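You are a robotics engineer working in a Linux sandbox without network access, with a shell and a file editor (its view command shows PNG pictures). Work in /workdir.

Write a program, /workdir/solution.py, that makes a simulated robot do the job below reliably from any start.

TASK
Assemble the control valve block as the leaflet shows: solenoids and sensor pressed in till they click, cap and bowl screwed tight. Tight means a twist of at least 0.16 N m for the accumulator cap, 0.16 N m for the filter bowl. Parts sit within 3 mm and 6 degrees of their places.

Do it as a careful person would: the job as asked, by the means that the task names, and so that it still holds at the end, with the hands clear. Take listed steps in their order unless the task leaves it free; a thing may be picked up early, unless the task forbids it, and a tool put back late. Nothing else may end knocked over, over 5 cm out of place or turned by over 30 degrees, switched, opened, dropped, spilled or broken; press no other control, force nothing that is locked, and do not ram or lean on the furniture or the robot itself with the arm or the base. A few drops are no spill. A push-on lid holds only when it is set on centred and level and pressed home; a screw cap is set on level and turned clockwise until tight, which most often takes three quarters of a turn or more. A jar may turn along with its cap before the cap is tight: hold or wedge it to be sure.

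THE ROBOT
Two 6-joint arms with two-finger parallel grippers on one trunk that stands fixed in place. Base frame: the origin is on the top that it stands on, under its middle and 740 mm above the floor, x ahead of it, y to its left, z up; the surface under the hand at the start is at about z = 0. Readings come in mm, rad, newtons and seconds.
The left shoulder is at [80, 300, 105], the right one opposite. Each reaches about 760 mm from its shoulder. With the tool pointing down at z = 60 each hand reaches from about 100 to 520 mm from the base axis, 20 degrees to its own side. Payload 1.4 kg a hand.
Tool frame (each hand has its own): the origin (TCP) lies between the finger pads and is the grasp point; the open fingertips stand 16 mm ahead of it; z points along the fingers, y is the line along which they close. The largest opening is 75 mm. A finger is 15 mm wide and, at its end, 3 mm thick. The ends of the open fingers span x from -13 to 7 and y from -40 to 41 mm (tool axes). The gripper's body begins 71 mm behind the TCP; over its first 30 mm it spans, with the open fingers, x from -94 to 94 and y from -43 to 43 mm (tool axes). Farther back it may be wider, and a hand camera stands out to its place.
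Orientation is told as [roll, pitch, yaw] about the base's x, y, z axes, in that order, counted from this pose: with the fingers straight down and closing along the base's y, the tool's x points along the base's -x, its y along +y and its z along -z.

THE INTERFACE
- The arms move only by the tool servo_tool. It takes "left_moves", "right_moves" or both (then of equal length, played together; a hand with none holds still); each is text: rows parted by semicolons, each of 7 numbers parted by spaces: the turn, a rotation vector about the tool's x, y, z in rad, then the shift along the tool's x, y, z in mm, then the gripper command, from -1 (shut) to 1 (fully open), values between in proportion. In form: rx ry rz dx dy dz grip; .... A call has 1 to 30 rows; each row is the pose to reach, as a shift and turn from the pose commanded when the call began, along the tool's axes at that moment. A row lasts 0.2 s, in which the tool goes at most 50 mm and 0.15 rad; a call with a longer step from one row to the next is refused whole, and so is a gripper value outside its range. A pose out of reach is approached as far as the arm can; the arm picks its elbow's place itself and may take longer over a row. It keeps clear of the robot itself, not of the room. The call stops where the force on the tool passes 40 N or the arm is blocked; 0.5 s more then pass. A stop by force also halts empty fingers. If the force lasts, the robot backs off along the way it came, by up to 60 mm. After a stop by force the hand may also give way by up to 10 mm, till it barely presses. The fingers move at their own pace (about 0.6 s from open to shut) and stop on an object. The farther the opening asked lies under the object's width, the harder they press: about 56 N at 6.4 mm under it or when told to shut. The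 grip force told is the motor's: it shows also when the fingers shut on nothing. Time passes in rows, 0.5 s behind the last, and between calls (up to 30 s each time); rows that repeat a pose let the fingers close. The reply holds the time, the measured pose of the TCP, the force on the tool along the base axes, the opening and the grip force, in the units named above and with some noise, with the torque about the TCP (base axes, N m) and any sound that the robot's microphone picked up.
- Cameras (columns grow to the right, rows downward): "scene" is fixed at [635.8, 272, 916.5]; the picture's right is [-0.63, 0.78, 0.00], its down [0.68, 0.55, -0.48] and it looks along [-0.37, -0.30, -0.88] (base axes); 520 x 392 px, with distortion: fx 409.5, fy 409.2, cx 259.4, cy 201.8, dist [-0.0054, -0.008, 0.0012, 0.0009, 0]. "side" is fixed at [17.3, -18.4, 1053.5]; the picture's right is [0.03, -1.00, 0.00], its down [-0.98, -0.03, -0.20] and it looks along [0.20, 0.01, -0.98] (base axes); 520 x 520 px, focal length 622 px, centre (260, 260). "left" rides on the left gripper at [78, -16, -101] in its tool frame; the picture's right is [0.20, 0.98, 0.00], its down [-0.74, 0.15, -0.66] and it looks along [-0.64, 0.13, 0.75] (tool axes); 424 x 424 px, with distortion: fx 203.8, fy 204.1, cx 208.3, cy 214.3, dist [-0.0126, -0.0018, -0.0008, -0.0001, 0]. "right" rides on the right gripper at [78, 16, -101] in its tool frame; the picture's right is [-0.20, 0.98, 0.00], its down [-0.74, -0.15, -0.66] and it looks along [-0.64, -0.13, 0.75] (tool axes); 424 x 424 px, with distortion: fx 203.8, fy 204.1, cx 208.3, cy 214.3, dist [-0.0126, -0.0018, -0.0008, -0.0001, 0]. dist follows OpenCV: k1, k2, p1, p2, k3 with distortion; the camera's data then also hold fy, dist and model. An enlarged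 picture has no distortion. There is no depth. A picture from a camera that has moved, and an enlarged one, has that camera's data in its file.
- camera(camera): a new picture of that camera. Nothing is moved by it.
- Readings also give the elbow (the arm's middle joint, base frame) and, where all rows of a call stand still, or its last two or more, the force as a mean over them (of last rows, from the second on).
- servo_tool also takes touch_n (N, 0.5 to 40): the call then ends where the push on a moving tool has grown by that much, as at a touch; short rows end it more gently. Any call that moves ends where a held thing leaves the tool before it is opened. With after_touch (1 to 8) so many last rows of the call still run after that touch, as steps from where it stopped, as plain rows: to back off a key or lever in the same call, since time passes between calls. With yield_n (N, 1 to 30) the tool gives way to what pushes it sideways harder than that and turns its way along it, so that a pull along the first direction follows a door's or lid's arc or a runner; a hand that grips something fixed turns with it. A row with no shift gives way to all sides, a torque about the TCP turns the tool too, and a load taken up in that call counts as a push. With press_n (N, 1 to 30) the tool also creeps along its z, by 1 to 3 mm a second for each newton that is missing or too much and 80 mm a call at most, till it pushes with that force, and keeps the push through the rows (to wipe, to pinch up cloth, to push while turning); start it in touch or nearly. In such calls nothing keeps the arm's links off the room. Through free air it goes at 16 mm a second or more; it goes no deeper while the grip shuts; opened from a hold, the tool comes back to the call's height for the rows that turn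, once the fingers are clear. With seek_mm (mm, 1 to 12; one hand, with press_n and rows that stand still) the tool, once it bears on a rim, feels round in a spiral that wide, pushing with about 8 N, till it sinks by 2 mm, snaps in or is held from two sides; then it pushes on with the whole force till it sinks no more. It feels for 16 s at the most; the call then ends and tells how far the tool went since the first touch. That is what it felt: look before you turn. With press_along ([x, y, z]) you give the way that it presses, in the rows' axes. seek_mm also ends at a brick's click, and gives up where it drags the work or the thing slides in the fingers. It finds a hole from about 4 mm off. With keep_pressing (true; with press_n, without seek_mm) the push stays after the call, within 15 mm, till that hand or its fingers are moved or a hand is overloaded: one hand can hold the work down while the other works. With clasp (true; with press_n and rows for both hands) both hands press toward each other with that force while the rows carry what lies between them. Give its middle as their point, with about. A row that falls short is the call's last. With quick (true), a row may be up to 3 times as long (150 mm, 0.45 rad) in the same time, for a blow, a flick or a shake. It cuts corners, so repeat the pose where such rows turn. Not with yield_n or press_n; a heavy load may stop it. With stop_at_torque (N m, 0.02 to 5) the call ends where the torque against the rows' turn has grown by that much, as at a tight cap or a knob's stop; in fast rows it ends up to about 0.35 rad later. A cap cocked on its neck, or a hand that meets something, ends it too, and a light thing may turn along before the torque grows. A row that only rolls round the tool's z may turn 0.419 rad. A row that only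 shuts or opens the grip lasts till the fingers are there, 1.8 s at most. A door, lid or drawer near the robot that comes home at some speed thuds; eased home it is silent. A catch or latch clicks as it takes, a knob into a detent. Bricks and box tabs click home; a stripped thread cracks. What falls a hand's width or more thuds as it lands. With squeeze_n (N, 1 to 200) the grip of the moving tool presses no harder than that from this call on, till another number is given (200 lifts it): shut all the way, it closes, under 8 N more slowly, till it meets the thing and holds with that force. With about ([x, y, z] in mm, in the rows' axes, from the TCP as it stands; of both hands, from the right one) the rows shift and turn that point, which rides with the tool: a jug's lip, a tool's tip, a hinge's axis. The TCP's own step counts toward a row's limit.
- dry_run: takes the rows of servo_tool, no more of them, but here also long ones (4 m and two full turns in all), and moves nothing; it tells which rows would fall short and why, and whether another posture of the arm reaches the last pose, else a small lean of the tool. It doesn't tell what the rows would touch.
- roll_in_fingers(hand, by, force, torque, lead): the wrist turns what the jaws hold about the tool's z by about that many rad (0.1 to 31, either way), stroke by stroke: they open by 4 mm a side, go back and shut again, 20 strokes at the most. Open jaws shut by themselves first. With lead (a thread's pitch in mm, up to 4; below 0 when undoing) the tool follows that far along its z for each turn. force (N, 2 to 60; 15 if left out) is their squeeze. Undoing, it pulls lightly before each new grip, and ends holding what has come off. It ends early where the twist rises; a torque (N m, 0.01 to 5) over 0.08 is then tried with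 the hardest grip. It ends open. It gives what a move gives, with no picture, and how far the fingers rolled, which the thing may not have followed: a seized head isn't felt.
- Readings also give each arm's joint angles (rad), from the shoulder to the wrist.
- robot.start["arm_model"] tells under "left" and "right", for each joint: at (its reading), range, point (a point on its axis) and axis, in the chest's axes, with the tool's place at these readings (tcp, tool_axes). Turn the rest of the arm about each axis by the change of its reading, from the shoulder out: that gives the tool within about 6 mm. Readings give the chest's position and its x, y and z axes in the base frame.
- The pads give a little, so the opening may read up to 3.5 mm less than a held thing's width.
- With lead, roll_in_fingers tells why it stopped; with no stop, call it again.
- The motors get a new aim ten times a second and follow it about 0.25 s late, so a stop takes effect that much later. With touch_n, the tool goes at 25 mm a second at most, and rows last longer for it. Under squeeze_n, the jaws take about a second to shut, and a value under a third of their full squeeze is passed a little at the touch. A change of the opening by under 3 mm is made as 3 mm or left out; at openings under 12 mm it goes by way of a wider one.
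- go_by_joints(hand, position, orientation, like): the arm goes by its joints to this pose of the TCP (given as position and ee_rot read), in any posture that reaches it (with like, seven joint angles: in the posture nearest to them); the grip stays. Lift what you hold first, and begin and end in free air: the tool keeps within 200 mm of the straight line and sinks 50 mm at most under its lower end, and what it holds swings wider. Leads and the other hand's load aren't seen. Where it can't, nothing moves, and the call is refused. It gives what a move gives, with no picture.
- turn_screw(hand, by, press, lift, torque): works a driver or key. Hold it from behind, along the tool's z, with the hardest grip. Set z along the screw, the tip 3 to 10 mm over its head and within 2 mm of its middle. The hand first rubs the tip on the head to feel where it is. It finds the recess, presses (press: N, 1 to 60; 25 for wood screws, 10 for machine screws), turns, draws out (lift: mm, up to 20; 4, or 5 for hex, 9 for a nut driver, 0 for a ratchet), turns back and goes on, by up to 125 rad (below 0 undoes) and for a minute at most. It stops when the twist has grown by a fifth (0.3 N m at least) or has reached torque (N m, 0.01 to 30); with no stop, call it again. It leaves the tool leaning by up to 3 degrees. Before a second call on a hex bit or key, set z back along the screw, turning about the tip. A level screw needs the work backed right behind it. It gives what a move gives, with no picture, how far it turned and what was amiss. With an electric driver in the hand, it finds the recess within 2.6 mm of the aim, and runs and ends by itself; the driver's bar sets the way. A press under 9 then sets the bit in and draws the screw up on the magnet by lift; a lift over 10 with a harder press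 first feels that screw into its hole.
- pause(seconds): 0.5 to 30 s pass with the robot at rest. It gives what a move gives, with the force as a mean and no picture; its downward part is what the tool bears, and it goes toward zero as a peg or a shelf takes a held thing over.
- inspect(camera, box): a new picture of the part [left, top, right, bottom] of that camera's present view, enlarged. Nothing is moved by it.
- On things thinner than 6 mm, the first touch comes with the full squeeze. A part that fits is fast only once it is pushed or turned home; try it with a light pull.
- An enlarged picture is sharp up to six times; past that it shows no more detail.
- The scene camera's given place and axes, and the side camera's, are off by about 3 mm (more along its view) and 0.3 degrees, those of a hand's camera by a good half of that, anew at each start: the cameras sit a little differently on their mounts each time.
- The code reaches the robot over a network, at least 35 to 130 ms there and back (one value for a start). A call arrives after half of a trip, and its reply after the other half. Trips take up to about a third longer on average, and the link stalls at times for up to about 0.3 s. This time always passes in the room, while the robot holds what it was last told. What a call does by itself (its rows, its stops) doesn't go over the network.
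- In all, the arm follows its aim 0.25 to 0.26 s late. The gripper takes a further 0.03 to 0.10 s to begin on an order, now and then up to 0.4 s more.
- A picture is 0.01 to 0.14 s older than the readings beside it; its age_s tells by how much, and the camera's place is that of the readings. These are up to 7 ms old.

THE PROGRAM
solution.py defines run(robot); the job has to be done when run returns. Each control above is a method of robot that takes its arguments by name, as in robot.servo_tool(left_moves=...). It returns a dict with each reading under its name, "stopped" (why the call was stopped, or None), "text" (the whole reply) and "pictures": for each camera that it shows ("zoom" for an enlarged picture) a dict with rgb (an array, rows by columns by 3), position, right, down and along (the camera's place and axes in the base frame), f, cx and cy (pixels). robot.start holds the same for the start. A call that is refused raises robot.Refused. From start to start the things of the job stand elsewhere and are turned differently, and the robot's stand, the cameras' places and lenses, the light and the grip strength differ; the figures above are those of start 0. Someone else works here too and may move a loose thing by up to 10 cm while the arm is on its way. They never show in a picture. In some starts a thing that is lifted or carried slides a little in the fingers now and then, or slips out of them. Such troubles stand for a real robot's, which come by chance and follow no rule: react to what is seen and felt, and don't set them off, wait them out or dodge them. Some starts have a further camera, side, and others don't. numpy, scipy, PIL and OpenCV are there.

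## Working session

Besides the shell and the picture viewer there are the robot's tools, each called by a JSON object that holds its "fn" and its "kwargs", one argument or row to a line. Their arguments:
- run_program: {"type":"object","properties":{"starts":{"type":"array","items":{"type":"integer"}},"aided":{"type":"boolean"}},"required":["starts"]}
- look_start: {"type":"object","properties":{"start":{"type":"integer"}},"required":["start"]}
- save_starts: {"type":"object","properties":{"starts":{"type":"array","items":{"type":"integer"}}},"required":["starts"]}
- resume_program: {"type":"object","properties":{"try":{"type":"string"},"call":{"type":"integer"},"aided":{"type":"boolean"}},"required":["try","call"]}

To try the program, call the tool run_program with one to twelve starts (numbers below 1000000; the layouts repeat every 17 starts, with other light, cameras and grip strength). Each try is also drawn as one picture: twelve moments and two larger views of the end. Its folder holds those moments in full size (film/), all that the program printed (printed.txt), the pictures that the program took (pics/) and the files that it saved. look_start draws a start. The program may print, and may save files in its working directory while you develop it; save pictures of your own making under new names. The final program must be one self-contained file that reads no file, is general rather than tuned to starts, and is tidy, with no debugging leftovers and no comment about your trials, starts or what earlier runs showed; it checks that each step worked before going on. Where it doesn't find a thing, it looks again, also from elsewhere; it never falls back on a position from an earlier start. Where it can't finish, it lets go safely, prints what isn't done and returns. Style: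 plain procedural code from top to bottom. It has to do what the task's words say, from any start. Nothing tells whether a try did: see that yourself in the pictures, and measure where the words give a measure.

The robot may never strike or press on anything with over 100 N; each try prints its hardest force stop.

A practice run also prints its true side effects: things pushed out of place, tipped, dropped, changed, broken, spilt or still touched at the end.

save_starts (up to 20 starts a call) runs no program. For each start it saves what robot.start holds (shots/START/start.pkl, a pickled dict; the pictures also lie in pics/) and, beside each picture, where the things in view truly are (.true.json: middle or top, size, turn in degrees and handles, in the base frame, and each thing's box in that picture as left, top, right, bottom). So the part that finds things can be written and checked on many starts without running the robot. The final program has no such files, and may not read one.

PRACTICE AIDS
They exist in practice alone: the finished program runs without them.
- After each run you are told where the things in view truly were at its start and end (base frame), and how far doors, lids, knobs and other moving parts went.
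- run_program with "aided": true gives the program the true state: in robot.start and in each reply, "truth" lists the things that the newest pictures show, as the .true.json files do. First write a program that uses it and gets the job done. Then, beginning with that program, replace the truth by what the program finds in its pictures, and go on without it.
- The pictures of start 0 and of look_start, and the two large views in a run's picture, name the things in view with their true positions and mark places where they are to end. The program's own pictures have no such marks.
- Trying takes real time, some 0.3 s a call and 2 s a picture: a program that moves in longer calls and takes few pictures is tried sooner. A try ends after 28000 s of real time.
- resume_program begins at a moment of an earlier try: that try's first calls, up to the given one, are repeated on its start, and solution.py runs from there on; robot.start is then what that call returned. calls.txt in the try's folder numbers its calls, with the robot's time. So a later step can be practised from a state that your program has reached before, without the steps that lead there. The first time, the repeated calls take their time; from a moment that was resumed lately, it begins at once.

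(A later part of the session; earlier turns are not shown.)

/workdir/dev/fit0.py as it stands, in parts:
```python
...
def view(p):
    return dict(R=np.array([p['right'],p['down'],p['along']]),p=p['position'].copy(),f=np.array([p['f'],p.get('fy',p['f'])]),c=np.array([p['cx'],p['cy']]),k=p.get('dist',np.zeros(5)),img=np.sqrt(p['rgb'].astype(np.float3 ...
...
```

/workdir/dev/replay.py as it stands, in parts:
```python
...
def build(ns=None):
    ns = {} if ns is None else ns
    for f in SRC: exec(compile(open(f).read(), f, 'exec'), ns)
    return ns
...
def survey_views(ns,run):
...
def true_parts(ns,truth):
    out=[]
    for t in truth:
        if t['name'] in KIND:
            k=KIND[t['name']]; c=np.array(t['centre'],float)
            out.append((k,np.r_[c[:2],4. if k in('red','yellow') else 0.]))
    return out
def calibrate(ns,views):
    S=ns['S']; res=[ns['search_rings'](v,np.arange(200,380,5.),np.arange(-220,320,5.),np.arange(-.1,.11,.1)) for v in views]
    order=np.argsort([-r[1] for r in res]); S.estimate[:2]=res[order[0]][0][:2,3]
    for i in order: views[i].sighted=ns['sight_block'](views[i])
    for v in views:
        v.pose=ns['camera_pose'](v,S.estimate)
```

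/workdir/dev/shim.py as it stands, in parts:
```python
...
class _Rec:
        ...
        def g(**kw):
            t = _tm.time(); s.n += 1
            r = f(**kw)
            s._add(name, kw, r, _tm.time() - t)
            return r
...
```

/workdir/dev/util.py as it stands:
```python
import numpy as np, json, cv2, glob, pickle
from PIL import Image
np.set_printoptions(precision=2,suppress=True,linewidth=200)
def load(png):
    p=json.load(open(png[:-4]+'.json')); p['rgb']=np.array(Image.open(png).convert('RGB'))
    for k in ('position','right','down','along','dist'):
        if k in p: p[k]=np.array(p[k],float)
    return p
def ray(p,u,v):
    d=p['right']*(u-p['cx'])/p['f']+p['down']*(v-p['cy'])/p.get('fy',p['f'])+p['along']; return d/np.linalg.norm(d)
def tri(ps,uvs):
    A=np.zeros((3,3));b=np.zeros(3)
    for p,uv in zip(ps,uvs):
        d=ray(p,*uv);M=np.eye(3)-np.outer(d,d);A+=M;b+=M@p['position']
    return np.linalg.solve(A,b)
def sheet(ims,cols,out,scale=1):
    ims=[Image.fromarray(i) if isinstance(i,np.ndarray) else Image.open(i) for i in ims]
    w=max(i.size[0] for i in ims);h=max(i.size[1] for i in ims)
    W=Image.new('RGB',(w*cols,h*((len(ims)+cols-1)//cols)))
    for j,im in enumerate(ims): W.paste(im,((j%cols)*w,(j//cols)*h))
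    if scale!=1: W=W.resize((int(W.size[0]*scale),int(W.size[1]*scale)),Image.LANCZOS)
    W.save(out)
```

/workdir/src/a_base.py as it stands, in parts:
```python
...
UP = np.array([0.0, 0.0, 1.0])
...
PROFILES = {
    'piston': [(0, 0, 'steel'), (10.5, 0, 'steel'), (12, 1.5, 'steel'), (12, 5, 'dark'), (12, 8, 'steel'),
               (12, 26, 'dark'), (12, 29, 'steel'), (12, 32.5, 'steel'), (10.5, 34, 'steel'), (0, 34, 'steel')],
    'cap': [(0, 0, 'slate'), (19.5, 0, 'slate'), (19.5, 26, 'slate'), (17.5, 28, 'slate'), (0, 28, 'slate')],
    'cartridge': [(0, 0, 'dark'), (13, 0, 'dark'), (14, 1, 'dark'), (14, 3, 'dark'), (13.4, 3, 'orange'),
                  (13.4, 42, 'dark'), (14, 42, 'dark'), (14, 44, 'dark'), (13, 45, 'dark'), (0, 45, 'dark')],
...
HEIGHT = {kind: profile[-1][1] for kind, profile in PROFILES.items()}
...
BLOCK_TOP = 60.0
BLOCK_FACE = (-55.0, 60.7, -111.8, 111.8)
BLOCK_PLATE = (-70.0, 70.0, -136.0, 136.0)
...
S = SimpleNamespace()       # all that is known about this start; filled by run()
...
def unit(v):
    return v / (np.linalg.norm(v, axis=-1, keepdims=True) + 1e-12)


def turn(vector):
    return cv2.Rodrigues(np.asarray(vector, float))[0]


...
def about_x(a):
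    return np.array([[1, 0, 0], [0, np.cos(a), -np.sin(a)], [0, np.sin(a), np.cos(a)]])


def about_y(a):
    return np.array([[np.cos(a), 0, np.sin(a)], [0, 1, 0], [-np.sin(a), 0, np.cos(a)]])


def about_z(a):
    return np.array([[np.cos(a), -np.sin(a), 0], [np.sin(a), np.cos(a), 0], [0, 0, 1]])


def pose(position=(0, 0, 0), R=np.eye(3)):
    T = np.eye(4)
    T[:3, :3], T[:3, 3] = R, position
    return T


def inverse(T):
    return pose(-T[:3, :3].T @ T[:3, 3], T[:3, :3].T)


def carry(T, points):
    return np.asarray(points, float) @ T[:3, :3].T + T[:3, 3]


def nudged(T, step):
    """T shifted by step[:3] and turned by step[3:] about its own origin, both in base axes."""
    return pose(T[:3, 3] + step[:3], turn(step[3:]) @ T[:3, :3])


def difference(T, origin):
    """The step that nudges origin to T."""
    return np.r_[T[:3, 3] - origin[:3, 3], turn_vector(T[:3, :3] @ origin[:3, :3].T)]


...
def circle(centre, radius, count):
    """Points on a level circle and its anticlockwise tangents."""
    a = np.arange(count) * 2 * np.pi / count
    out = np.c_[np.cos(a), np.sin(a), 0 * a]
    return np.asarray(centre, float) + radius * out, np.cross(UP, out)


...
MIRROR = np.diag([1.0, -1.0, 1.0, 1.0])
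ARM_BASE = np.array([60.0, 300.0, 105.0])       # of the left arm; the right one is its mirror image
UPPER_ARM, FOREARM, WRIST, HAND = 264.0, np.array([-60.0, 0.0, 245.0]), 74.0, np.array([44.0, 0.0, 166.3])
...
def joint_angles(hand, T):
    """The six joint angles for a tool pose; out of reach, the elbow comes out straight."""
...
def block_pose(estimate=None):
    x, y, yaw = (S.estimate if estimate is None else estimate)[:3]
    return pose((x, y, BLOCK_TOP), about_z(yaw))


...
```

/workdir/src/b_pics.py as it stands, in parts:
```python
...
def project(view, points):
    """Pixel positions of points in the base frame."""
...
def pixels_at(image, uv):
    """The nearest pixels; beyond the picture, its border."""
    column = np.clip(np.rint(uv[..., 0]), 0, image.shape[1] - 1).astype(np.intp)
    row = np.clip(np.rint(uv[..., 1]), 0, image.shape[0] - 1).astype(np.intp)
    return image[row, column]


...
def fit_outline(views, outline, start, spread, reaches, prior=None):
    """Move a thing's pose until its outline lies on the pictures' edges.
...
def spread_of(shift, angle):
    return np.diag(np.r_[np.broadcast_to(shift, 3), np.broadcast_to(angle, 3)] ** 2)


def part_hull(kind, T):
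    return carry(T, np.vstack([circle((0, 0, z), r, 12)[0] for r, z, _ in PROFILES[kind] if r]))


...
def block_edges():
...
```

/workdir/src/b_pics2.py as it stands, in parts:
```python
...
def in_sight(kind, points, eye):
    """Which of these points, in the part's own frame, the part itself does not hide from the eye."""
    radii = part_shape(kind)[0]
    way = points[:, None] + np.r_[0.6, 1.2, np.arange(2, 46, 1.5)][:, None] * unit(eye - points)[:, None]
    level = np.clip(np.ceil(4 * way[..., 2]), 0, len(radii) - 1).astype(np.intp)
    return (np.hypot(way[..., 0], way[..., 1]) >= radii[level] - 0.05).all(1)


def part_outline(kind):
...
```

```bash
cd /workdir/dev; cat > t3.py <<'EOF'
from replay import *
ns=build(globals())
data=[]
for run in sorted(glob.glob('../runs/01[01]_start*')):
    views,truth=survey_views(ns,run); calibrate(ns,views)
    red=[t for t in truth if t['name'].startswith('red')][0]['centre']
    B=pose((red[0]+50,red[1]-325,60))
    n=0
    for i,v in enumerate(views):
        f=fit_outline([(v,v.free)],lambda e:block_edges(),block_pose(),spread_of(3,.02),[3,2,2,1.5,1.2,1.,1.])
        if f.matched>200 and f.share>.6:
            cam=B@inverse(f.pose)@v.pose
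            data.append(dict(run=run,hand=v.hand,i=i,read=v.read,play=v.play,mount=v.mount,cam=cam,B=B,info=f.information,share=f.share)); n+=1
    print(run[-11:],n,(S.estimate[:2]-B[:2,3]),'%.2f'%(S.estimate[2]*57.3),np.mean([d['share'] for d in data[-n:]]).round(2))
pickle.dump(data,open('/tmp/sight.pkl','wb'))
EOF
python3 t3.py
cat > t4.py <<'EOF'
from replay import *
from scipy.optimize import minimize
ns=build(globals())
data=pickle.load(open('/tmp/sight.pkl','rb'))
def fk(hand,q,g):
    R=turn(g[3:6])@about_z(-q[0]); p=ARM_BASE+g[:3]+R@[20.0,0,0]
    for j,(a,l) in enumerate(zip(q[1:4],(UPPER_ARM*UP,FOREARM,WRIST*UP))):
        R=R@about_y(a)@about_x(g[18+j]); p=p+R@(l+g[6+3*j:9+3*j])
    R=R@about_x(-q[4])@about_y(q[5])@about_x(np.pi/2)
    T=pose(p+R@(HAND+g[15:18]),R)
    return T if hand=='left' else MIRROR@T@MIRROR
def frames(q):
    R=about_z(-q[0]); p=ARM_BASE+R@[20.0,0,0]; P=[ARM_BASE,p]; A=[-UP,R[:,1]]
    for a,l in zip(q[1:4],(UPPER_ARM*UP,FOREARM,WRIST*UP)):
        R=R@about_y(a); p=p+R@l; P.append(p); A.append(R[:,1])
    A[4]=-R[:,0]; R=R@about_x(-q[4]); A.append(R[:,1]); P.append(p); R=R@about_y(q[5])@about_x(np.pi/2)
    return P,A,p,R
def torques(q):
    P,A,p,R=frames(q)
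    m=[(1,1.2,(P[1]+P[2])/2),(2,1.0,(P[2]+P[3])/2),(3,.45,(P[3]+P[4])/2),(4,.4,p+R@[0,0,20]),(5,.6,p+R@[0,0,90]),(5,.12,p+R@(HAND+[78,-16,-101]))]
    return np.array([sum(mm*9.81e-3*np.cross(c-P[j],-UP)@A[j] for k,mm,c in m if k>=j) for j in range(6)])
rows=[]
for d in data:
    h=d['hand']; q=joint_angles(h,d['read']); tau=torques(q)
    def seen(q=q,g=np.zeros(21),m=np.zeros(6),b=np.zeros(6)):
        return d['cam']@inverse(fk(h,q,g)@nudged(d['mount'],m))@nudged(d['B'],b)
    d['q']=q; d['tau']=tau; d['seen']=seen
names=['off%d'%i for i in range(6)]+['tau%d'%i for i in range(6)]+['play%d'%i for i in range(6)]+['sgn%d'%i for i in range(6)]+['sin%d'%i for i in range(6)]+['cos%d'%i for i in range(6)]+['bx','by','bz','brx','bry','brz','ux','uy','uz','fx','fy','fz','wx','wy','wz','hx','hy','hz','tw1','tw2','tw3']+['mx','my','mz','mrx','mry','mrz']
def feats(d):
    q,t=d['q'],d['tau']; return np.hstack([np.diag(v) for v in (np.ones(6),t,-d['play'],np.tanh(t/.1),np.sin(q),np.cos(q))])
def lin(d,x):
    h=d['hand']; F=feats(d); q=d['q']+F@x[:36]; g=x[36:57]; m=x[57:]
    f=lambda q,g,m: d['cam']@inverse(fk(h,q,g)@nudged(d['mount'],m))@d['B']
    T=f(q,g,m); e=1e-5
    Jq=np.array([difference(f(q+e*u,g,m),T)/e for u in np.eye(6)]).T
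    Jg=np.array([difference(f(q,g+e*u,m),T)/e for u in np.eye(21)]).T
    Jm=np.array([difference(f(q,g,m+e*u),T)/e for u in np.eye(6)]).T
    J=np.hstack([Jq@F,Jg,Jm]); return J,difference(d['B'],T)+J@x,Jq
groups={}
for d in data: groups.setdefault((d['run'],d['hand']),[]).append(d)
sd0=np.r_[.012,.015,.015,.02,.02,.04,np.full(6,.001),np.full(6,.001),np.full(6,.001),np.full(12,.002),2,2,2,.003,.003,.003,np.full(12,1.),np.full(3,.002),np.full(3,1.6),np.full(3,.003)]
G=[]
for key,ds in groups.items():
    x=np.zeros(63)
    for it in range(2):
        L=[lin(d,x) for d in ds]; J=np.vstack([l[0] for l in L]); y=np.concatenate([l[1] for l in L])
        N=[np.linalg.inv(d['info']) for d in ds]
        from scipy.linalg import block_diag
        Rn=block_diag(*N)+block_diag(*[l[2]@l[2].T*1e-6 for l in L])
        x=sd0**2*(J.T@np.linalg.solve(J*sd0**2@J.T+Rn,y))
    G.append(dict(key=key,J=J,y=y,N=block_diag(*N),Jq=[block_diag(*[np.outer(l[2][:,j],l[2][:,j]) for l in L]) for j in range(6)],n=len(ds)))
pickle.dump((G,names,sd0),open('/tmp/G.pkl','wb'))
print(np.array([d['tau'] for d in data]).std(0),np.array([d['tau'] for d in data]).mean(0))
EOF
python3 t4.py
cat > t5.py <<'EOF'
from util import *
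from scipy.optimize import minimize
G,names,sd0=pickle.load(open('/tmp/G.pkl','rb')); n=len(names)
def nll(p):
    sd=sd0*np.exp(p[:n]); js=.001*np.exp(p[n:n+6]); k=np.exp(2*p[n+6]); mu=p[n+7:]*sd0
    f=0; g=np.zeros(len(p))
    for a in G:
        J=a['J']; C=J*sd**2@J.T+k*a['N']+sum(s*s*M for s,M in zip(js,a['Jq'])); Ci=np.linalg.inv(C); r=a['y']-J@mu; al=Ci@r
        f+=.5*r@al+.5*np.linalg.slogdet(C)[1]; W=Ci-np.outer(al,al)
        g[:n]+=sd**2*np.einsum('ij,ij->j',J,W@J); g[n:n+6]+=[s*s*(W*M).sum() for s,M in zip(js,a['Jq'])]; g[n+6]+=k*(W*a['N']).sum(); g[n+7:]-=sd0*(J.T@al)
    f+=.5*(p[n+7:]**2).sum()/4+.05*(p[:n+7]**2).sum(); g[n+7:]+=p[n+7:]/4; g[:n+7]+=.1*p[:n+7]
    return f,g
p=np.zeros(2*n+7); print(nll(p)[0])
r=minimize(nll,p,jac=True,method='L-BFGS-B',options=dict(maxiter=400)); p=r.x; print(r.fun,r.nit)
sc=np.where(sd0<.5,1000,1)
print(' | '.join('%s %.2f+-%.2f'%(a,m,s) for a,m,s in zip(names,p[n+7:]*sd0*sc,sd0*np.exp(p[:n])*sc)))
print('scatter mrad',np.exp(p[n:n+6]),'noise scale',np.exp(p[n+6]))
EOF
python3 t5.py
```

```text
/010_start0 15 [-1.78  4.68] 0.27 0.91
/010_start1 15 [-6.72 -1.88] -0.30 0.84
/010_start3 14 [ 1.33 -0.19] 0.44 0.87
/010_start8 15 [4.92 1.41] 0.17 0.85
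011_start10 14 [ 0.24 -5.56] -0.99 0.86
011_start11 12 [-0.65 -0.7 ] -0.64 0.85
011_start12 14 [-16.98   1.53] -0.00 0.8
011_start13 16 [-6.16  6.29] 1.14 0.88
011_start14 15 [ 1.06 -2.7 ] -1.11 0.84
011_start15 16 [13.07  0.76] 0.03 0.79
/011_start2 17 [-5.01 13.49] 2.16 0.91
/011_start4 15 [-4.87 -1.85] -0.96 0.88
/011_start5 17 [-6.93  0.28] 0.04 0.91
/011_start6 12 [11.78 12.96] 3.73 0.9
/011_start7 17 [-10.72  -4.31] -1.11 0.85
/011_start9 17 [0.95 2.5 ] 0.14 0.86
[0.   2.22 0.38 0.36 0.03 0.  ] [ 0.    7.3   5.25  0.21  0.02 -0.  ]
-2602.2884071980334
-3550.265111021001 231
off0 3.42+-5.57 | off1 6.60+-2.18 | off2 -2.84+-4.24 | off3 7.82+-38.88 | off4 5.96+-23.65 | off5 2.60+-34.55 | tau0 0.00+-1.00 | tau1 0.29+-0.06 | tau2 0.66+-0.15 | tau3 -0.47+-0.22 | tau4 0.07+-0.86 | tau5 -0.24+-1.00 | play0 0.53+-0.09 | play1 0.24+-0.24 | play2 -0.32+-0.08 | play3 -0.30+-0.06 | play4 -0.07+-0.17 | play5 -0.01+-0.24 | sgn0 0.00+-1.00 | sgn1 0.03+-0.76 | sgn2 -0.01+-0.93 | sgn3 2.09+-0.47 | sgn4 -0.75+-0.29 | sgn5 -2.41+-6.86 | sin0 -1.24+-1.32 | sin1 1.43+-0.32 | sin2 1.58+-0.50 | sin3 -1.72+-0.37 | sin4 -3.78+-1.30 | sin5 -2.69+-0.20 | cos0 -1.48+-2.98 | cos1 -3.89+-2.05 | cos2 1.71+-0.20 | cos3 4.84+-0.32 | cos4 4.95+-0.85 | cos5 0.63+-1.06 | bx 2.79+-9.84 | by -0.57+-2.35 | bz 1.70+-1.26 | brx 3.88+-3.54 | bry -14.94+-4.28 | brz -0.18+-4.18 | ux 0.27+-0.54 | uy 0.10+-0.14 | uz -0.68+-0.70 | fx -0.09+-0.59 | fy 0.16+-0.14 | fz -0.14+-0.16 | wx -0.19+-0.15 | wy 0.16+-0.14 | wz -1.20+-0.16 | hx 0.25+-0.86 | hy 0.36+-0.64 | hz 0.12+-0.90 | tw1 -0.03+-0.23 | tw2 -0.56+-1.14 | tw3 -0.11+-0.95 | mx 0.63+-1.20 | my 0.22+-0.81 | mz 0.30+-1.30 | mrx 0.63+-1.26 | mry 3.08+-2.15 | mrz 3.36+-2.78
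scatter mrad [1.53 0.55 0.43 0.52 0.6  0.48] noise scale 1.1544138065597909
```

```bash
cd /workdir/dev; python3 -c "
from util import *
ims=[]
for run in sorted(glob.glob('../runs/01[01]_start*')):
    fs=sorted(glob.glob(run+'/pics/*_left.png')); ims.append(np.array(Image.open(fs[4]).convert('RGB'))[:290])
    fs=sorted(glob.glob(run+'/pics/*_right.png')); ims.append(np.array(Image.open(fs[4]).convert('RGB'))[:290])
sheet(ims,6,'/tmp/s.png',0.72)
"
```

```text
(no output)
```

View /tmp/s.png

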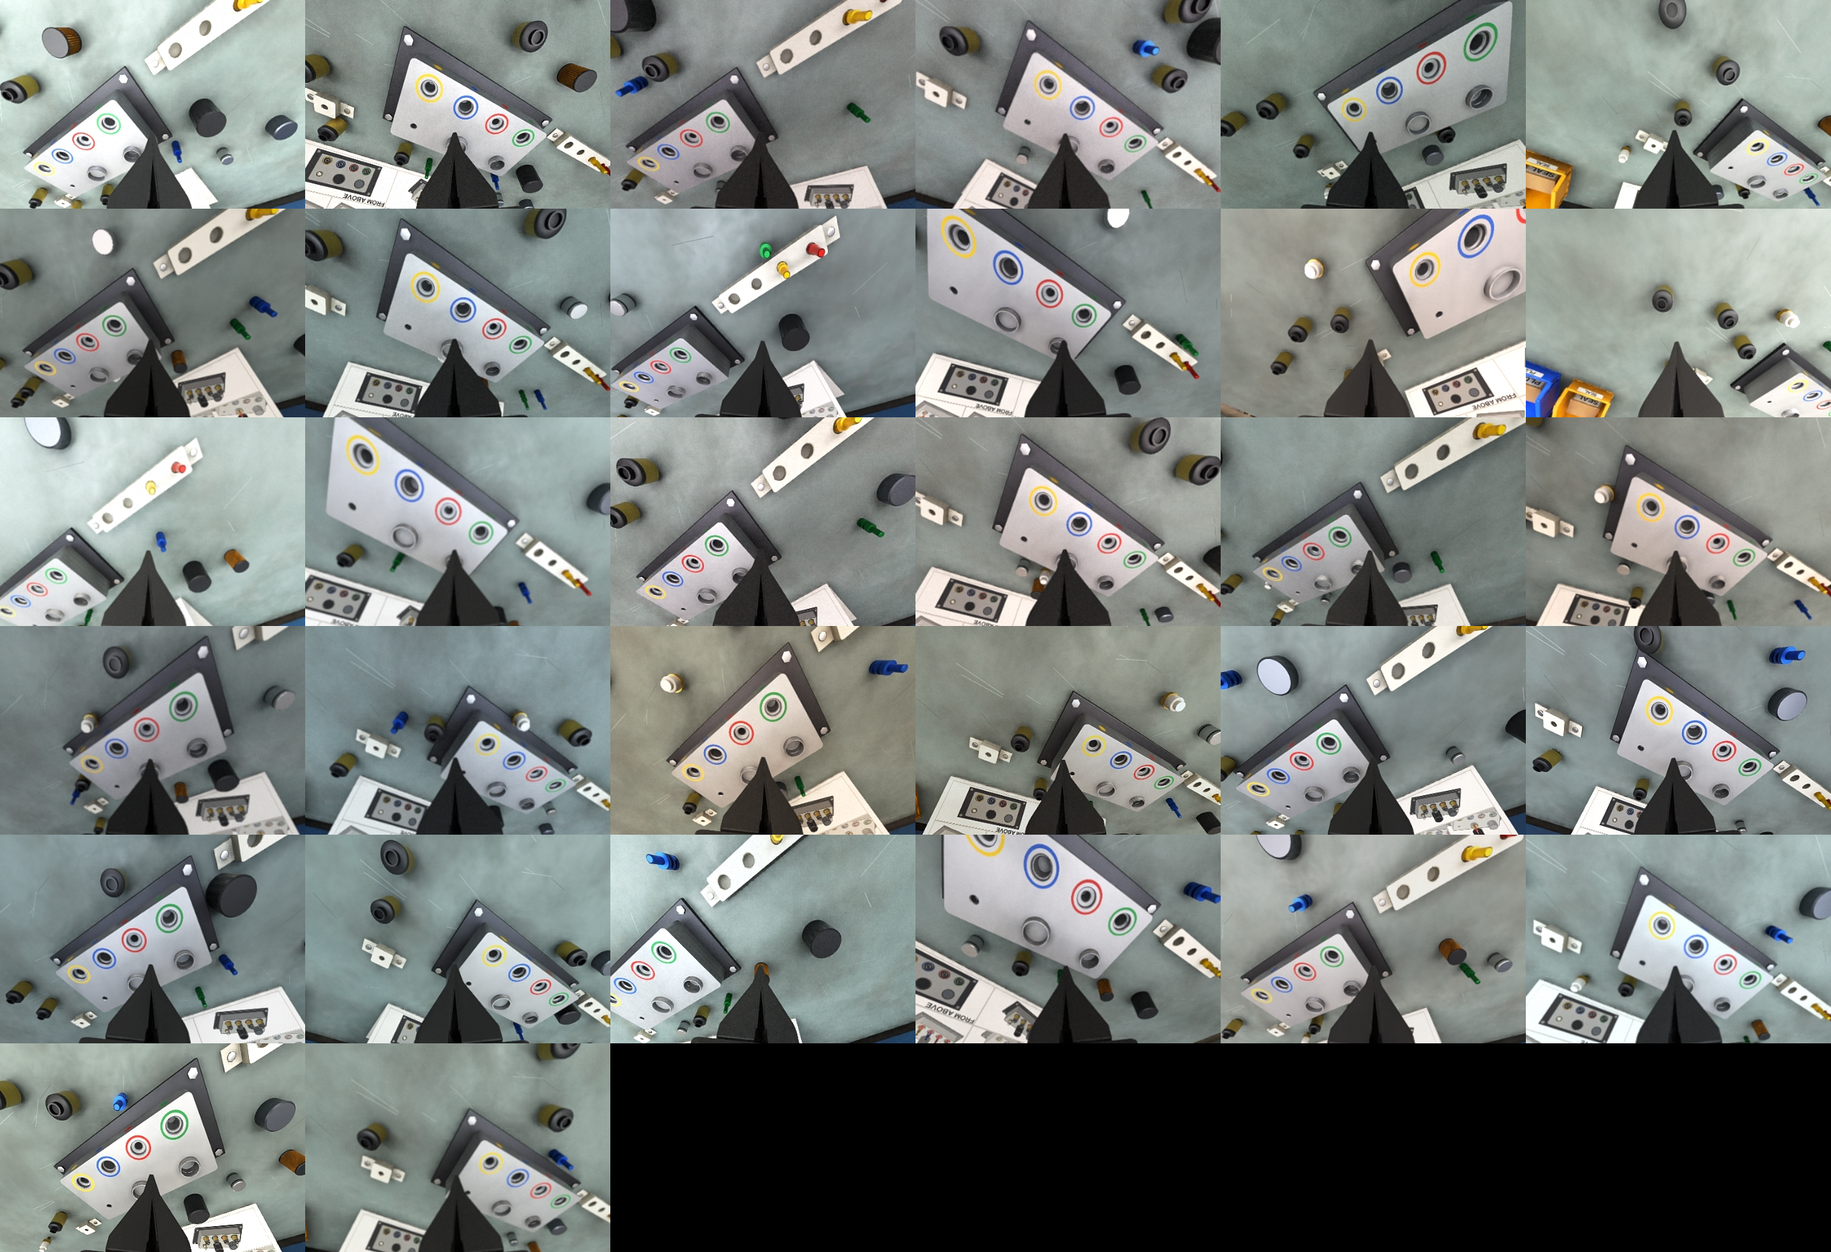

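```bash
cd /workdir/dev; cat >> ../src/b_pics2.py <<'EOF'


@lru_cache(None)
def template(kind, elevation):
    """Edge points with tangents, and face points with colours, of a part seen from +x, so many degrees up."""
    sight = about_y(-np.radians(elevation))[:, 0]
    middle = HEIGHT[kind] / 2 * UP
    points, tangents, _ = part_outline(kind)(middle + 250 * sight)
    seams = [z for (_, _, below), (_, z, above) in zip(PROFILES[kind], PROFILES[kind][1:]) if below != above]
    clear = in_sight(kind, points, middle - 900 * sight) | np.isin(points[:, 2], seams + [0, HEIGHT[kind]])
    edges = np.flatnonzero(clear)[np.linspace(0, clear.sum() - 1, 60).astype(int)]
    spots, colours, areas = [], [], []
    for (r0, z0, colour), (r1, z1, _) in zip(PROFILES[kind], PROFILES[kind][1:]):
        for share in (0.25, 0.5, 0.75):
            r, z = r0 + share * (r1 - r0), z0 + share * (z1 - z0)
            ring = circle((0, 0, z), r, 19)[0]
            facing = (unit(ring * [1, 1, 0]) * (z1 - z0) + UP * (r0 - r1)) @ sight
            steep = facing > 0.3 * np.hypot(r1 - r0, z1 - z0)
            spots.append(ring)
            areas.append(r * facing * steep * in_sight(kind, ring, middle + 250 * sight))
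            colours += [colour if r0 == r1 else colour + ' end'] * len(ring)
    total = np.cumsum(np.concatenate(areas))
    faces = np.searchsorted(total, (np.arange(36) + 0.5) / 36 * total[-1])
    return points[edges], tangents[edges], np.vstack(spots)[faces], np.array(colours)[faces]


def feature_maps(view):
    """Lightness and two hues against the table's colour, and the direction of edges as doubled angles."""
    if view.maps is None:
        table = np.median(pixels_at(view.rgb, table_pixels(view)), 0)
        r, g, b = np.moveaxis(np.log((cv2.GaussianBlur(view.rgb, (0, 0), 0.7) + 12) / (table + 12)), 2, 0)
        tones = np.dstack([(r + g + b) / 3, r - g, b - (r + g) / 2])
        slopes = [cv2.Sobel(tones, -1, 1 - k, k) / 8 for k in (0, 1)]
        field = ((slopes[0] + 1j * slopes[1]) ** 2).sum(2)
        field /= np.abs(field) + 0.04 ** 2
        field = cv2.GaussianBlur(np.dstack([field.real, field.imag]), (0, 0), 0.8)
        view.maps = SimpleNamespace(tones=tones, edges=field[..., 0] + 1j * field[..., 1])
    return view.maps


def table_pixels(view):
    spots = np.mgrid[60:540:8, -700:700:8, 0:1].reshape(3, -1).T.astype(float)
    uv = project(view, spots)
    good = (pixels_at(view.free, uv) > 0) & ~behind_block(spots, view.pose[:3, 3])
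    good &= np.linalg.norm(spots - view.pose[:3, 3], axis=1) < 450
    return uv[good]


def behind_block(points, eye):
    """Which points the block or its plate hides from the eye."""
    back = inverse(block_pose())
    start, way = carry(back, eye), carry(back, points) - carry(back, eye) + 1e-9
    hidden = False
    for (x0, x1, y0, y1), top in ((BLOCK_FACE, 0), (BLOCK_PLATE, 12 - BLOCK_TOP)):
        a, b = (np.array([x0, y0, -99]) - start) / way, (np.array([x1, y1, top]) - start) / way
        enter, leave = np.minimum(a, b).max(-1), np.maximum(a, b).min(-1)
        hidden = hidden | (enter < leave) & (enter < 1) & (leave > 0)
    return hidden


def lay_template(view, kind, feet, axes):
    """Groups of these guessed places, with the template's points and tangents laid there."""
    sight = unit(view.pose[:3, 3] - feet - axes * HEIGHT[kind] / 2)
    rise = (sight * axes).sum(1)
    out = unit(sight - rise[:, None] * axes)
    frames = np.stack([out, np.cross(axes, out), axes], 1).astype(np.float32)
    levels = np.clip(np.rint(np.degrees(np.arcsin(np.clip(rise, -1, 1))) / 6), -14, 14).astype(int) * 6
    for level in np.unique(levels):
        group = np.flatnonzero(levels == level)
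        points, tangents, spots, colours = template(kind, level)
        at, frame = feet[group, None], frames[group]
        yield group, at + points @ frame, tangents @ frame, at + spots @ frame, colours
EOF
cat > t6.py <<'EOF'
from replay import *
ns=build(globals())
stats={}; fits=[]
for run in sorted(glob.glob('../runs/01[01]_start*')):
    views,truth=survey_views(ns,run); calibrate(ns,views)
    red=[t for t in truth if t['name'].startswith('red')][0]['centre']
    B=pose((red[0]+50,red[1]-325,60)); M=block_pose()@inverse(B)
    offs=[]
    for k,p0 in true_parts(ns,truth):
        p=carry(M,p0)
        for i,v in enumerate(views):
            h=part_hull(k,pose(p)); uv=project(v,h); d=np.linalg.norm(p-v.pose[:3,3])
            if not((pixels_at(v.free,uv)>0).all() and (h-v.pose[:3,3]).dot(v.pose[:3,2]).min()>30 and d<400) or behind_block(h,v.pose[:3,3]).mean()>.1: continue
            m=feature_maps(v)
            feet=p+np.mgrid[-10:10.1:1,-10:10.1:1,0:1].reshape(3,-1).T; sc=np.zeros(len(feet))
            for g,pt,tg,sp,col in lay_template(v,k,feet,np.tile(UP,(len(feet),1))):
                uv=project(v,pt); t=project(v,pt+.1*tg)-uv; t=t[...,0]-1j*t[...,1]
                sc[g]=-(pixels_at(m.edges,uv)*t*t/(np.abs(t)**2+1e-9)).real.mean(1)
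            j=sc.argmax()
            (g,pt,tg,sp,col),=lay_template(v,k,feet[[j]],UP[None])
            stats.setdefault(('score',k),[]).append([sc[j],*(feet[j]-p)[:2]])
            if sc[j]>.3:
                for c,tn in zip(col,pixels_at(m.tones,project(v,sp[0]))): stats.setdefault((k,c),[]).append(tn)
                f=fit_outline([(v,v.free)],part_outline(k),pose(feet[j]),spread_of([5,5,.3],.003),[2,1.5,1.2])
                if f.share>.55 and k not in('red','yellow'):
                    fits.append(dict(run=run,hand=v.hand,i=i,kind=k,read=v.read,play=v.play,mount=v.mount,rel=inverse(v.pose)@f.pose,info=f.information,true=p0,Rcam=v.pose[:3,:3])); offs.append(f.pose[:3,3]-p)
    print(run[-8:],len(offs),np.median(offs,0)[:2],np.std(offs,0)[:2],(S.estimate[:2]-B[:2,3]))
    stats.setdefault(('table',''),[]).extend(np.concatenate([pixels_at(feature_maps(v).tones,table_pixels(v))[::20] for v in views if len(table_pixels(v))>100]))
pickle.dump((stats,fits),open('/tmp/stats.pkl','wb'))
for k,v in sorted(stats.items()):
    q=np.percentile(v,[5,50,95],axis=0).T; print(k,len(v),*q)
EOF
time python3 t6.py
```

```text
0_start0 63 [ 1.81 -0.73] [3.22 3.42] [-1.78  4.68]
0_start1 49 [ 1.27 -0.16] [2.89 3.82] [-6.72 -1.88]
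0_start3 56 [ 2.16 -0.87] [2.91 3.6 ] [ 1.33 -0.19]
0_start8 43 [2.13 0.26] [3.35 4.07] [4.92 1.41]
_start10 38 [ 1.81 -0.17] [2.44 4.13] [ 0.24 -5.56]
_start11 59 [2.21 0.35] [2.66 4.61] [-0.65 -0.7 ]
_start12 37 [3.28 1.3 ] [3.06 4.72] [-16.98   1.53]
_start13 46 [ 1.86 -0.22] [2.7  4.07] [-6.16  6.29]
_start14 48 [ 0.47 -0.89] [4.95 3.46] [ 1.06 -2.7 ]
_start15 44 [ 1.24 -0.39] [2.86 2.6 ] [13.07  0.76]
1_start2 61 [ 2.69 -0.76] [2.61 3.67] [-5.01 13.49]
1_start4 47 [ 3.37 -1.57] [2.54 3.52] [-4.87 -1.85]
1_start5 69 [2.28 0.36] [3.01 3.44] [-6.93  0.28]
1_start6 51 [ 0.63 -0.93] [3.69 4.59] [11.78 12.96]
1_start7 55 [ 1.62 -0.52] [2.65 3.62] [-10.72  -4.31]
1_start9 61 [0.86 0.56] [3.05 3.94] [0.95 2.5 ]
('blue', np.str_('blue')) 2011 [-1.51 -1.14 -0.58] [-0.72 -0.49 -0.11] [0.33 0.99 1.34]
('blue', np.str_('blue end')) 1733 [-1.44 -0.63 -0.07] [-0.7  -0.52 -0.14] [0.41 0.96 1.17]
('bowl', np.str_('dark')) 1443 [-1.61 -1.41 -1.  ] [-0.01  0.02  0.06] [-0.02  0.02  0.05]
('bowl', np.str_('dark end')) 1365 [-1.15 -0.84 -0.34] [0.03 0.07 0.09] [-0.    0.03  0.08]
('cap', np.str_('slate')) 955 [-1.25 -1.06 -0.83] [-0.06 -0.03  0.01] [0.04 0.09 0.12]
('cap', np.str_('slate end')) 1781 [-0.71 -0.26  0.41] [0.01 0.04 0.07] [0.04 0.08 0.12]
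('cartridge', np.str_('dark')) 159 [-1.34 -0.93 -0.51] [0.04 0.22 0.44] [-0.73 -0.26 -0.04]
('cartridge', np.str_('dark end')) 1355 [-1.14 -0.83 -0.32] [0.04 0.07 0.22] [-0.27  0.02  0.07]
('cartridge', np.str_('orange')) 1546 [-1.32 -1.02 -0.72] [0.41 0.51 0.55] [-1.25 -1.08 -0.76]
('green', np.str_('green')) 2320 [-1.58 -1.28 -0.62] [-1.22 -0.91 -0.24] [-0.19 -0.12 -0.05]
('green', np.str_('green end')) 1532 [-1.5  -0.78 -0.16] [-1.16 -0.86 -0.28] [-0.17 -0.12 -0.02]
('piston', np.str_('dark')) 337 [-1.14 -0.68 -0.33] [-0.05 -0.01  0.01] [-0.01  0.01  0.03]
('piston', np.str_('steel')) 1369 [-0.88 -0.53 -0.3 ] [-0.04 -0.01  0.01] [-0.01  0.01  0.03]
('piston', np.str_('steel end')) 1642 [-0.37  0.15  0.5 ] [0.   0.08 0.12] [-0.08 -0.02  0.06]
('red', np.str_('red')) 800 [-1.2  -0.78  0.41] [0.08 1.14 1.52] [-0.95 -0.7  -0.03]
('red', np.str_('red end')) 748 [-0.99 -0.43  0.19] [0.15 0.78 1.43] [-0.87 -0.47 -0.09]
('score', 'blue') 104 [0.69 0.81 0.88] [-2.85  2.    6.  ] [-2.85  1.    9.85]
('score', 'bowl') 78 [0.69 0.77 0.82] [-1.  3.  9.] [-3.   2.   5.3]
('score', 'cap') 76 [0.57 0.71 0.84] [-3.  1.  5.] [-3.25  1.    6.25]
('score', 'cartridge') 85 [0.78 0.87 0.9 ] [-2.8  3.   6. ] [-3.8  1.   5.8]
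('score', 'green') 107 [0.68 0.8  0.88] [-3.  2.  9.] [-3.   1.   7.7]
('score', 'piston') 93 [0.49 0.56 0.66] [-4.  1.  4.] [-4.  0.  4.]
('score', 'red') 43 [0.55 0.61 0.77] [-2.  2.  7.] [-1.9  2.   9.9]
('score', 'sensor') 71 [0.46 0.69 0.82] [-3.  1.  6.] [-8.5 -3.   2. ]
('score', 'solenoid') 330 [0.63 0.75 0.82] [-3.  2.  8.] [-10.    -3.     2.55]
('score', 'yellow') 50 [0.47 0.6  0.72] [-2.    2.5   6.55] [-1.55  2.    7.55]
('sensor', np.str_('brass')) 415 [-1.22 -0.76 -0.32] [0.12 0.21 0.26] [-0.85 -0.61 -0.32]
('sensor', np.str_('brass end')) 275 [-0.72 -0.14  0.25] [0.08 0.16 0.24] [-0.55 -0.33 -0.1 ]
('sensor', np.str_('white')) 863 [-0.46  0.07  0.34] [0.06 0.08 0.12] [-0.16 -0.07 -0.03]
('sensor', np.str_('white end')) 1003 [0.15 0.43 0.67] [0.01 0.08 0.11] [-0.06 -0.03  0.05]
('solenoid', np.str_('dark')) 1745 [-1.79 -1.36 -0.86] [0.02 0.06 0.13] [-0.38 -0.    0.06]
('solenoid', np.str_('dark end')) 5276 [-1.87 -0.91 -0.33] [0.02 0.07 0.1 ] [-0.01  0.02  0.05]
('solenoid', np.str_('olive')) 4859 [-0.91 -0.69 -0.5 ] [0.11 0.16 0.2 ] [-0.8  -0.71 -0.43]
('table', '') 40325 [-0.6   0.    0.19] [-0.02  0.    0.09] [-0.06  0.    0.02]
('yellow', np.str_('yellow')) 1062 [-0.77 -0.38  0.52] [0.08 0.3  0.4 ] [-2.31 -1.32 -0.04]
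('yellow', np.str_('yellow end')) 738 [-0.69 -0.22  0.35] [0.09 0.25 0.38] [-2.28 -1.06 -0.17]
real	0m39.721s
user	0m39.365s
sys	0m0.532s
```

```bash
cd /workdir/dev; cat > t4.py <<'EOF'
from replay import *
from scipy.linalg import block_diag
ns=build(globals())
data=pickle.load(open('/tmp/sight.pkl','rb')); fits=pickle.load(open('/tmp/stats.pkl','rb'))[1]
def fk(hand,q,g):
    R=turn(g[3:6])@about_z(-q[0]); p=ARM_BASE+g[:3]+R@[20.0,0,0]
    for j,(a,l) in enumerate(zip(q[1:4],(UPPER_ARM*UP,FOREARM,WRIST*UP))):
        R=R@about_y(a)@about_x(g[18+j]); p=p+R@(l+g[6+3*j:9+3*j])
    R=R@about_x(-q[4])@about_y(q[5])@about_x(np.pi/2)
    T=pose(p+R@(HAND+g[15:18]),R)
    return T if hand=='left' else MIRROR@T@MIRROR
def frames(q):
    R=about_z(-q[0]); p=ARM_BASE+R@[20.0,0,0]; P=[ARM_BASE,p]; A=[-UP,R[:,1]]
    for a,l in zip(q[1:4],(UPPER_ARM*UP,FOREARM,WRIST*UP)):
        R=R@about_y(a); p=p+R@l; P.append(p); A.append(R[:,1])
    A[4]=-R[:,0]; R=R@about_x(-q[4]); A.append(R[:,1]); P.append(p); R=R@about_y(q[5])@about_x(np.pi/2)
    return P,A,p,R
def torques(q):
    P,A,p,R=frames(q)
    m=[(1,1.2,(P[1]+P[2])/2),(2,1.0,(P[2]+P[3])/2),(3,.45,(P[3]+P[4])/2),(4,.4,p+R@[0,0,20]),(5,.6,p+R@[0,0,90]),(5,.12,p+R@(HAND+[78,-16,-101]))]
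    return np.array([sum(mm*9.81e-3*np.cross(c-P[j],-UP)@A[j] for k,mm,c in m if k>=j) for j in range(6)])
views={}
for d in data+fits:
    v=views.setdefault((d['run'],d['i']),dict(hand=d['hand'],read=d['read'],play=d['play'],mount=d['mount'],obs=[],run=d['run']))
    if 'cam' in d: v['obs'].append(('block',inverse(d['cam'])@d['B'],d['B'],np.linalg.inv(d['info'])))
    else: v['obs'].append(('part',d['rel'],pose(d['true']),np.linalg.inv(d['info'][:2,:2])*4+np.eye(2)*.5**2))
arm=['off%d'%i for i in range(6)]+['tau%d'%i for i in range(6)]+['play%d'%i for i in range(6)]+['sgn%d'%i for i in range(6)]+['sin%d'%i for i in range(6)]+['cos%d'%i for i in range(6)]+['bx','by','bz','brx','bry','brz','ux','uy','uz','fx','fy','fz','wx','wy','wz','hx','hy','hz','tw1','tw2','tw3']+['mx','my','mz','mrx','mry','mrz']
com=['sx','sy','sz','srx','sry','srz','Bx','By','Bz','Brz']
sda=np.r_[.012,.015,.015,.02,.02,.04,np.full(6,.001),np.full(6,.001),np.full(6,.001),np.full(12,.002),2,2,2,.003,.003,.003,np.full(12,1.),np.full(3,.002),np.full(3,1.6),np.full(3,.003)]
sdc=np.r_[10,10,2,.003,.003,.02,2,2,3,.003]
def lin(v,X):
    h=v['hand']; o=0 if h=='left' else 63; x=X[o:o+63]; c=X[126:]
    q=joint_angles(h,v['read']); t=torques(q); v['tau']=t
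    F=np.hstack([np.diag(u) for u in (np.ones(6),t,-v['play'],np.tanh(t/.1),np.sin(q),np.cos(q))])
    z=np.r_[q+F@x[:36],x[36:],c]
    def f(z):
        cam=nudged(np.eye(4),z[33:39])@fk(h,z[:6],z[6:27])@nudged(v['mount'],z[27:33]); out=[]
        for k,rel,T,N in v['obs']:
            if k=='block': out.append(difference(cam@rel,nudged(T,np.r_[z[39:42],0,0,z[42]])))
            else:
                p=(cam@rel)[:3,3]; e=cam[:3,3]; hh=rel is None
                mid=p+[0,0,25]; w=e+(mid-e)*(e[2]-25)/(e[2]-mid[2]); out.append((w-T[:3,3])[:2])
        return np.concatenate(out)
    r=f(z); D=np.array([(f(z+1e-5*u)-r)/1e-5 for u in np.eye(43)]).T
    J=np.zeros((len(r),136)); J[:,o:o+36]=D[:,:6]@F; J[:,o+36:o+63]=D[:,6:33]; J[:,126:]=D[:,33:]
    return J,J@X-r,D[:,:6],block_diag(*[ob[3] for ob in v['obs']])
groups={}
for v in views.values(): groups.setdefault(v['run'],[]).append(v)
G=[]; sd=np.r_[sda,sda,sdc]
for key,vs in groups.items():
    X=np.zeros(136)
    for it in range(3):
        L=[lin(v,X) for v in vs]; J=np.vstack([l[0] for l in L]); y=np.concatenate([l[1] for l in L])
        Rn=block_diag(*[l[3]+l[2]@l[2].T*1e-6 for l in L])
        X=sd**2*(J.T@np.linalg.solve(J*sd**2@J.T+Rn,y))
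        if it<2:
            r=y-J@X; k=0
            for v in vs:
                keep=[]
                for ob in v['obs']:
                    m=len(ob[3]); 
                    if ob[0]=='block' or np.abs(r[k:k+m]).max()<[6,3][it]: keep.append(ob)
                    k+=m
                v['obs']=keep
            vs=[v for v in vs if v['obs']]
    G.append(dict(key=key,J=J,y=y,N=block_diag(*[l[3] for l in L]),Jq=[block_diag(*[np.outer(l[2][:,j],l[2][:,j]) for l in L]) for j in range(6)]))
    print(key[-8:],len(y),X[126:]*np.where(sdc<.5,1000,1),X[:6]*1000,X[63:69]*1000)
pickle.dump((G,arm+com,np.r_[sda,sdc]),open('/tmp/G.pkl','wb'))
EOF
python3 t4.py
cat > t5.py <<'EOF'
from util import *
from scipy.optimize import minimize
G,names,sd0=pickle.load(open('/tmp/G.pkl','rb')); n=len(names)
E=np.zeros((136,n)); E[np.arange(136),np.r_[:63,:73]]=1
off=sys.argv[1].split(',') if len((sys:=__import__('sys')).argv)>1 else []
use=np.array([not any(a.startswith(o) for o in off) for a in names])
sd0=sd0*use
def nll(p):
    sd=E@(sd0*np.exp(p[:n])); js=.001*np.exp(p[n:n+6]); k=np.exp(2*p[n+6]); mu=E@(p[n+7:]*sd0)
    f=0; g=np.zeros(len(p))
    for a in G:
        J=a['J']; C=J*sd**2@J.T+k*a['N']+sum(s*s*M for s,M in zip(js,a['Jq'])); Ci=np.linalg.inv(C); r=a['y']-J@mu; al=Ci@r
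        f+=.5*r@al+.5*np.linalg.slogdet(C)[1]; W=Ci-np.outer(al,al)
        g[:n]+=(sd**2*np.einsum('ij,ij->j',J,W@J))@E; g[n:n+6]+=[s*s*(W*M).sum() for s,M in zip(js,a['Jq'])]; g[n+6]+=k*(W*a['N']).sum(); g[n+7:]-=sd0*((J.T@al)@E)
    f+=.5*(p[n+7:]**2).sum()/4+.05*(p[:n+7]**2).sum(); g[n+7:]+=p[n+7:]/4; g[:n+7]+=.1*p[:n+7]
    return f,g
p=np.zeros(2*n+7)
r=minimize(nll,p,jac=True,method='L-BFGS-B',options=dict(maxiter=250)); p=r.x; print(r.fun,r.nit)
sc=np.where(sd0<.5,1000,1)
print(' | '.join('%s %.2f+-%.2f'%(a,m,s) for a,m,s in zip(names,p[n+7:]*sd0*sc,sd0*np.exp(p[:n])*sc) if s))
print('scatter mrad',np.exp(p[n:n+6]),'noise scale',np.exp(p[n+6]))
EOF
time python3 t5.py
```

```text
0_start0 214 [ 3.35 -2.97 -1.67 -0.91 -8.46 -3.27 -1.16  0.06 -4.48 -0.31] [ -1.16   6.93  -5.76  18.22  17.6  -36.88] [ -2.62  10.93  -2.07   3.91 -15.92  54.02]
0_start1 182 [ 7.05  2.23 -0.72  0.66 -9.89  3.6  -1.14 -0.02 -4.02 -0.01] [10.34  0.24  3.53 10.57 23.41 36.87] [ -0.44   9.91  10.51  13.57   8.38 -25.32]
0_start3 196 [-1.45  2.25 -0.6   1.01 -8.15 -5.54 -0.97 -0.02 -4.06 -0.67] [ 1.75  4.44 -4.2   2.87 13.53 64.34] [ 5.24  4.21 -7.19 -9.73 12.83  8.85]
0_start8 176 [-3.74 -0.3  -1.37 -2.15 -9.87 -1.13 -0.84  0.52 -3.85 -0.05] [  5.13  -6.76  -2.28 -23.69  24.26  17.34] [  1.06   8.3    5.71 -29.65  -2.97   6.12]
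_start10 160 [ -2.6    0.66  -1.19   1.92 -10.65  11.96  -1.26   0.07  -3.8   -0.34] [ 17.19  -0.97  -5.1  -31.85  26.81  12.  ] [-0.33  4.04  7.4  -6.31 34.19 16.33]
_start11 190 [ 4.71 -2.57 -1.15 -0.6  -9.59 13.51 -1.09 -0.14 -4.44 -0.25] [ 14.1    4.52  -4.99  -2.58   1.66 -26.3 ] [-10.47  13.11   7.89  27.68   6.17  -6.77]
_start12 156 [18.11 -1.38 -1.64  0.09 -8.47 -1.23 -0.93  0.09 -4.52 -1.22] [  1.61  11.88   1.11  68.22  30.48 -16.51] [ 5.28  2.37 14.63 59.04 -2.19 -7.68]
_start13 188 [  9.07  -0.51  -1.58   0.98 -10.41 -14.87  -1.01  -0.13  -3.81  -0.23] [-16.59  15.6    1.74  56.24  -7.11 -82.1 ] [16.81  3.12  5.64 -3.35 15.53 -2.21]
_start14 186 [ -0.81  -1.05  -1.23   0.74 -10.48  16.33  -1.09   0.1   -4.46  -0.87] [  2.52   2.14  -3.47 -30.6  -44.9   11.22] [-23.03  10.2    4.48   7.39 -30.14  41.32]
_start15 182 [-11.78   0.46  -1.67  -1.19  -8.72   1.48  -0.87   0.14  -4.04  -1.39] [  1.53   3.19  -7.73 -48.23 -12.61 -35.26] [ -6.67   2.29  -4.4  -43.41  -5.49  -1.84]
1_start2 218 [  2.53  -1.83  -1.56  -0.35  -4.66 -28.97  -1.09   0.12  -3.87   0.13] [ -22.51   -4.84    2.12   48.42   22.29 -102.42] [ 19.85   5.06  -6.95 -35.45 -13.85  39.59]
1_start4 184 [ 3.59 -2.08 -1.17  0.85 -5.41 13.82 -1.14  0.19 -4.24 -1.18] [31.02 -2.92 -5.84 -9.92 69.54 28.7 ] [-6.79  6.3   7.61 23.03 34.36 19.83]
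1_start5 238 [ 7.63  0.96 -0.89  0.64 -8.67 -2.25 -1.23  0.11 -4.19 -0.3 ] [ 0.23  2.89  3.25 20.38  6.57 11.41] [ -3.65   5.55   7.78  10.53 -12.44 -29.85]
1_start6 170 [ -1.45   1.64  -0.41  -3.02 -13.49 -50.23  -1.13  -0.06  -3.72  -0.27] [-46.81  16.46  -2.55  72.62  -1.99 -25.56] [ 41.41   9.12   2.82 -92.42 -15.89  27.35]
1_start7 210 [10.48 -0.03 -1.32  0.39 -4.64 14.55 -1.12  0.18 -4.19 -0.57] [14.62  0.96  0.53 17.75 -8.34 40.42] [-16.96   3.86   4.86  64.85 -15.18   7.12]
1_start9 220 [ 0.44 -1.47 -1.31 -0.85 -9.92 -2.4  -1.07  0.02 -4.07 -0.11] [-0.98  2.4   3.18 -7.07  8.46 -7.77] [-10.44   3.95   6.33  -6.75 -39.2   28.46]
-3259.142378957393 250
off0 0.03+-5.26 | off1 8.89+-1.40 | off2 -3.72+-4.19 | off3 8.79+-41.77 | off4 8.79+-23.54 | off5 2.02+-34.79 | tau0 0.00+-1.00 | tau1 0.47+-0.09 | tau2 0.42+-0.09 | tau3 0.08+-0.24 | tau4 0.14+-1.02 | tau5 -0.22+-1.00 | play0 0.38+-0.08 | play1 0.43+-0.24 | play2 -0.12+-0.14 | play3 -0.13+-0.05 | play4 0.03+-0.27 | play5 0.02+-0.22 | sgn0 0.00+-1.00 | sgn1 0.04+-0.67 | sgn2 -0.02+-0.99 | sgn3 1.60+-0.57 | sgn4 -1.34+-0.67 | sgn5 -2.15+-1.54 | sin0 0.68+-1.03 | sin1 0.81+-0.32 | sin2 2.21+-2.07 | sin3 -0.61+-0.45 | sin4 -6.34+-1.46 | sin5 -2.26+-0.21 | cos0 0.97+-0.60 | cos1 -5.17+-2.63 | cos2 0.59+-0.26 | cos3 4.64+-0.40 | cos4 8.47+-1.25 | cos5 0.48+-0.81 | bx 0.93+-9.35 | by -0.52+-2.31 | bz -1.55+-2.03 | brx 2.34+-2.48 | bry -8.64+-3.88 | brz 0.09+-4.02 | ux 0.33+-0.17 | uy 0.12+-0.13 | uz -0.81+-0.55 | fx -0.03+-0.32 | fy 0.11+-0.13 | fz -0.01+-0.19 | wx -0.11+-0.29 | wy 0.12+-0.13 | wz -1.16+-0.14 | hx 0.17+-0.87 | hy 0.33+-0.67 | hz 0.03+-0.93 | tw1 0.23+-0.28 | tw2 -0.62+-1.50 | tw3 -0.14+-0.86 | mx 0.43+-1.17 | my 0.26+-0.80 | mz 0.09+-1.30 | mrx 0.76+-1.29 | mry 2.29+-2.09 | mrz 3.47+-2.34 | sx 1.41+-2.92 |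 sy -0.35+-0.65 | sz -1.52+-0.48 | srx 0.15+-1.67 | sry -6.80+-1.44 | srz -2.45+-1.07 | Bx -1.16+-0.03 | By 0.06+-0.04 | Bz -4.09+-0.21 | Brz -0.43+-0.11
scatter mrad [1.47 0.57 0.41 0.67 0.58 0.54] noise scale 1.0619402003901262
real	0m20.962s
user	0m41.322s
sys	0m0.232s
```

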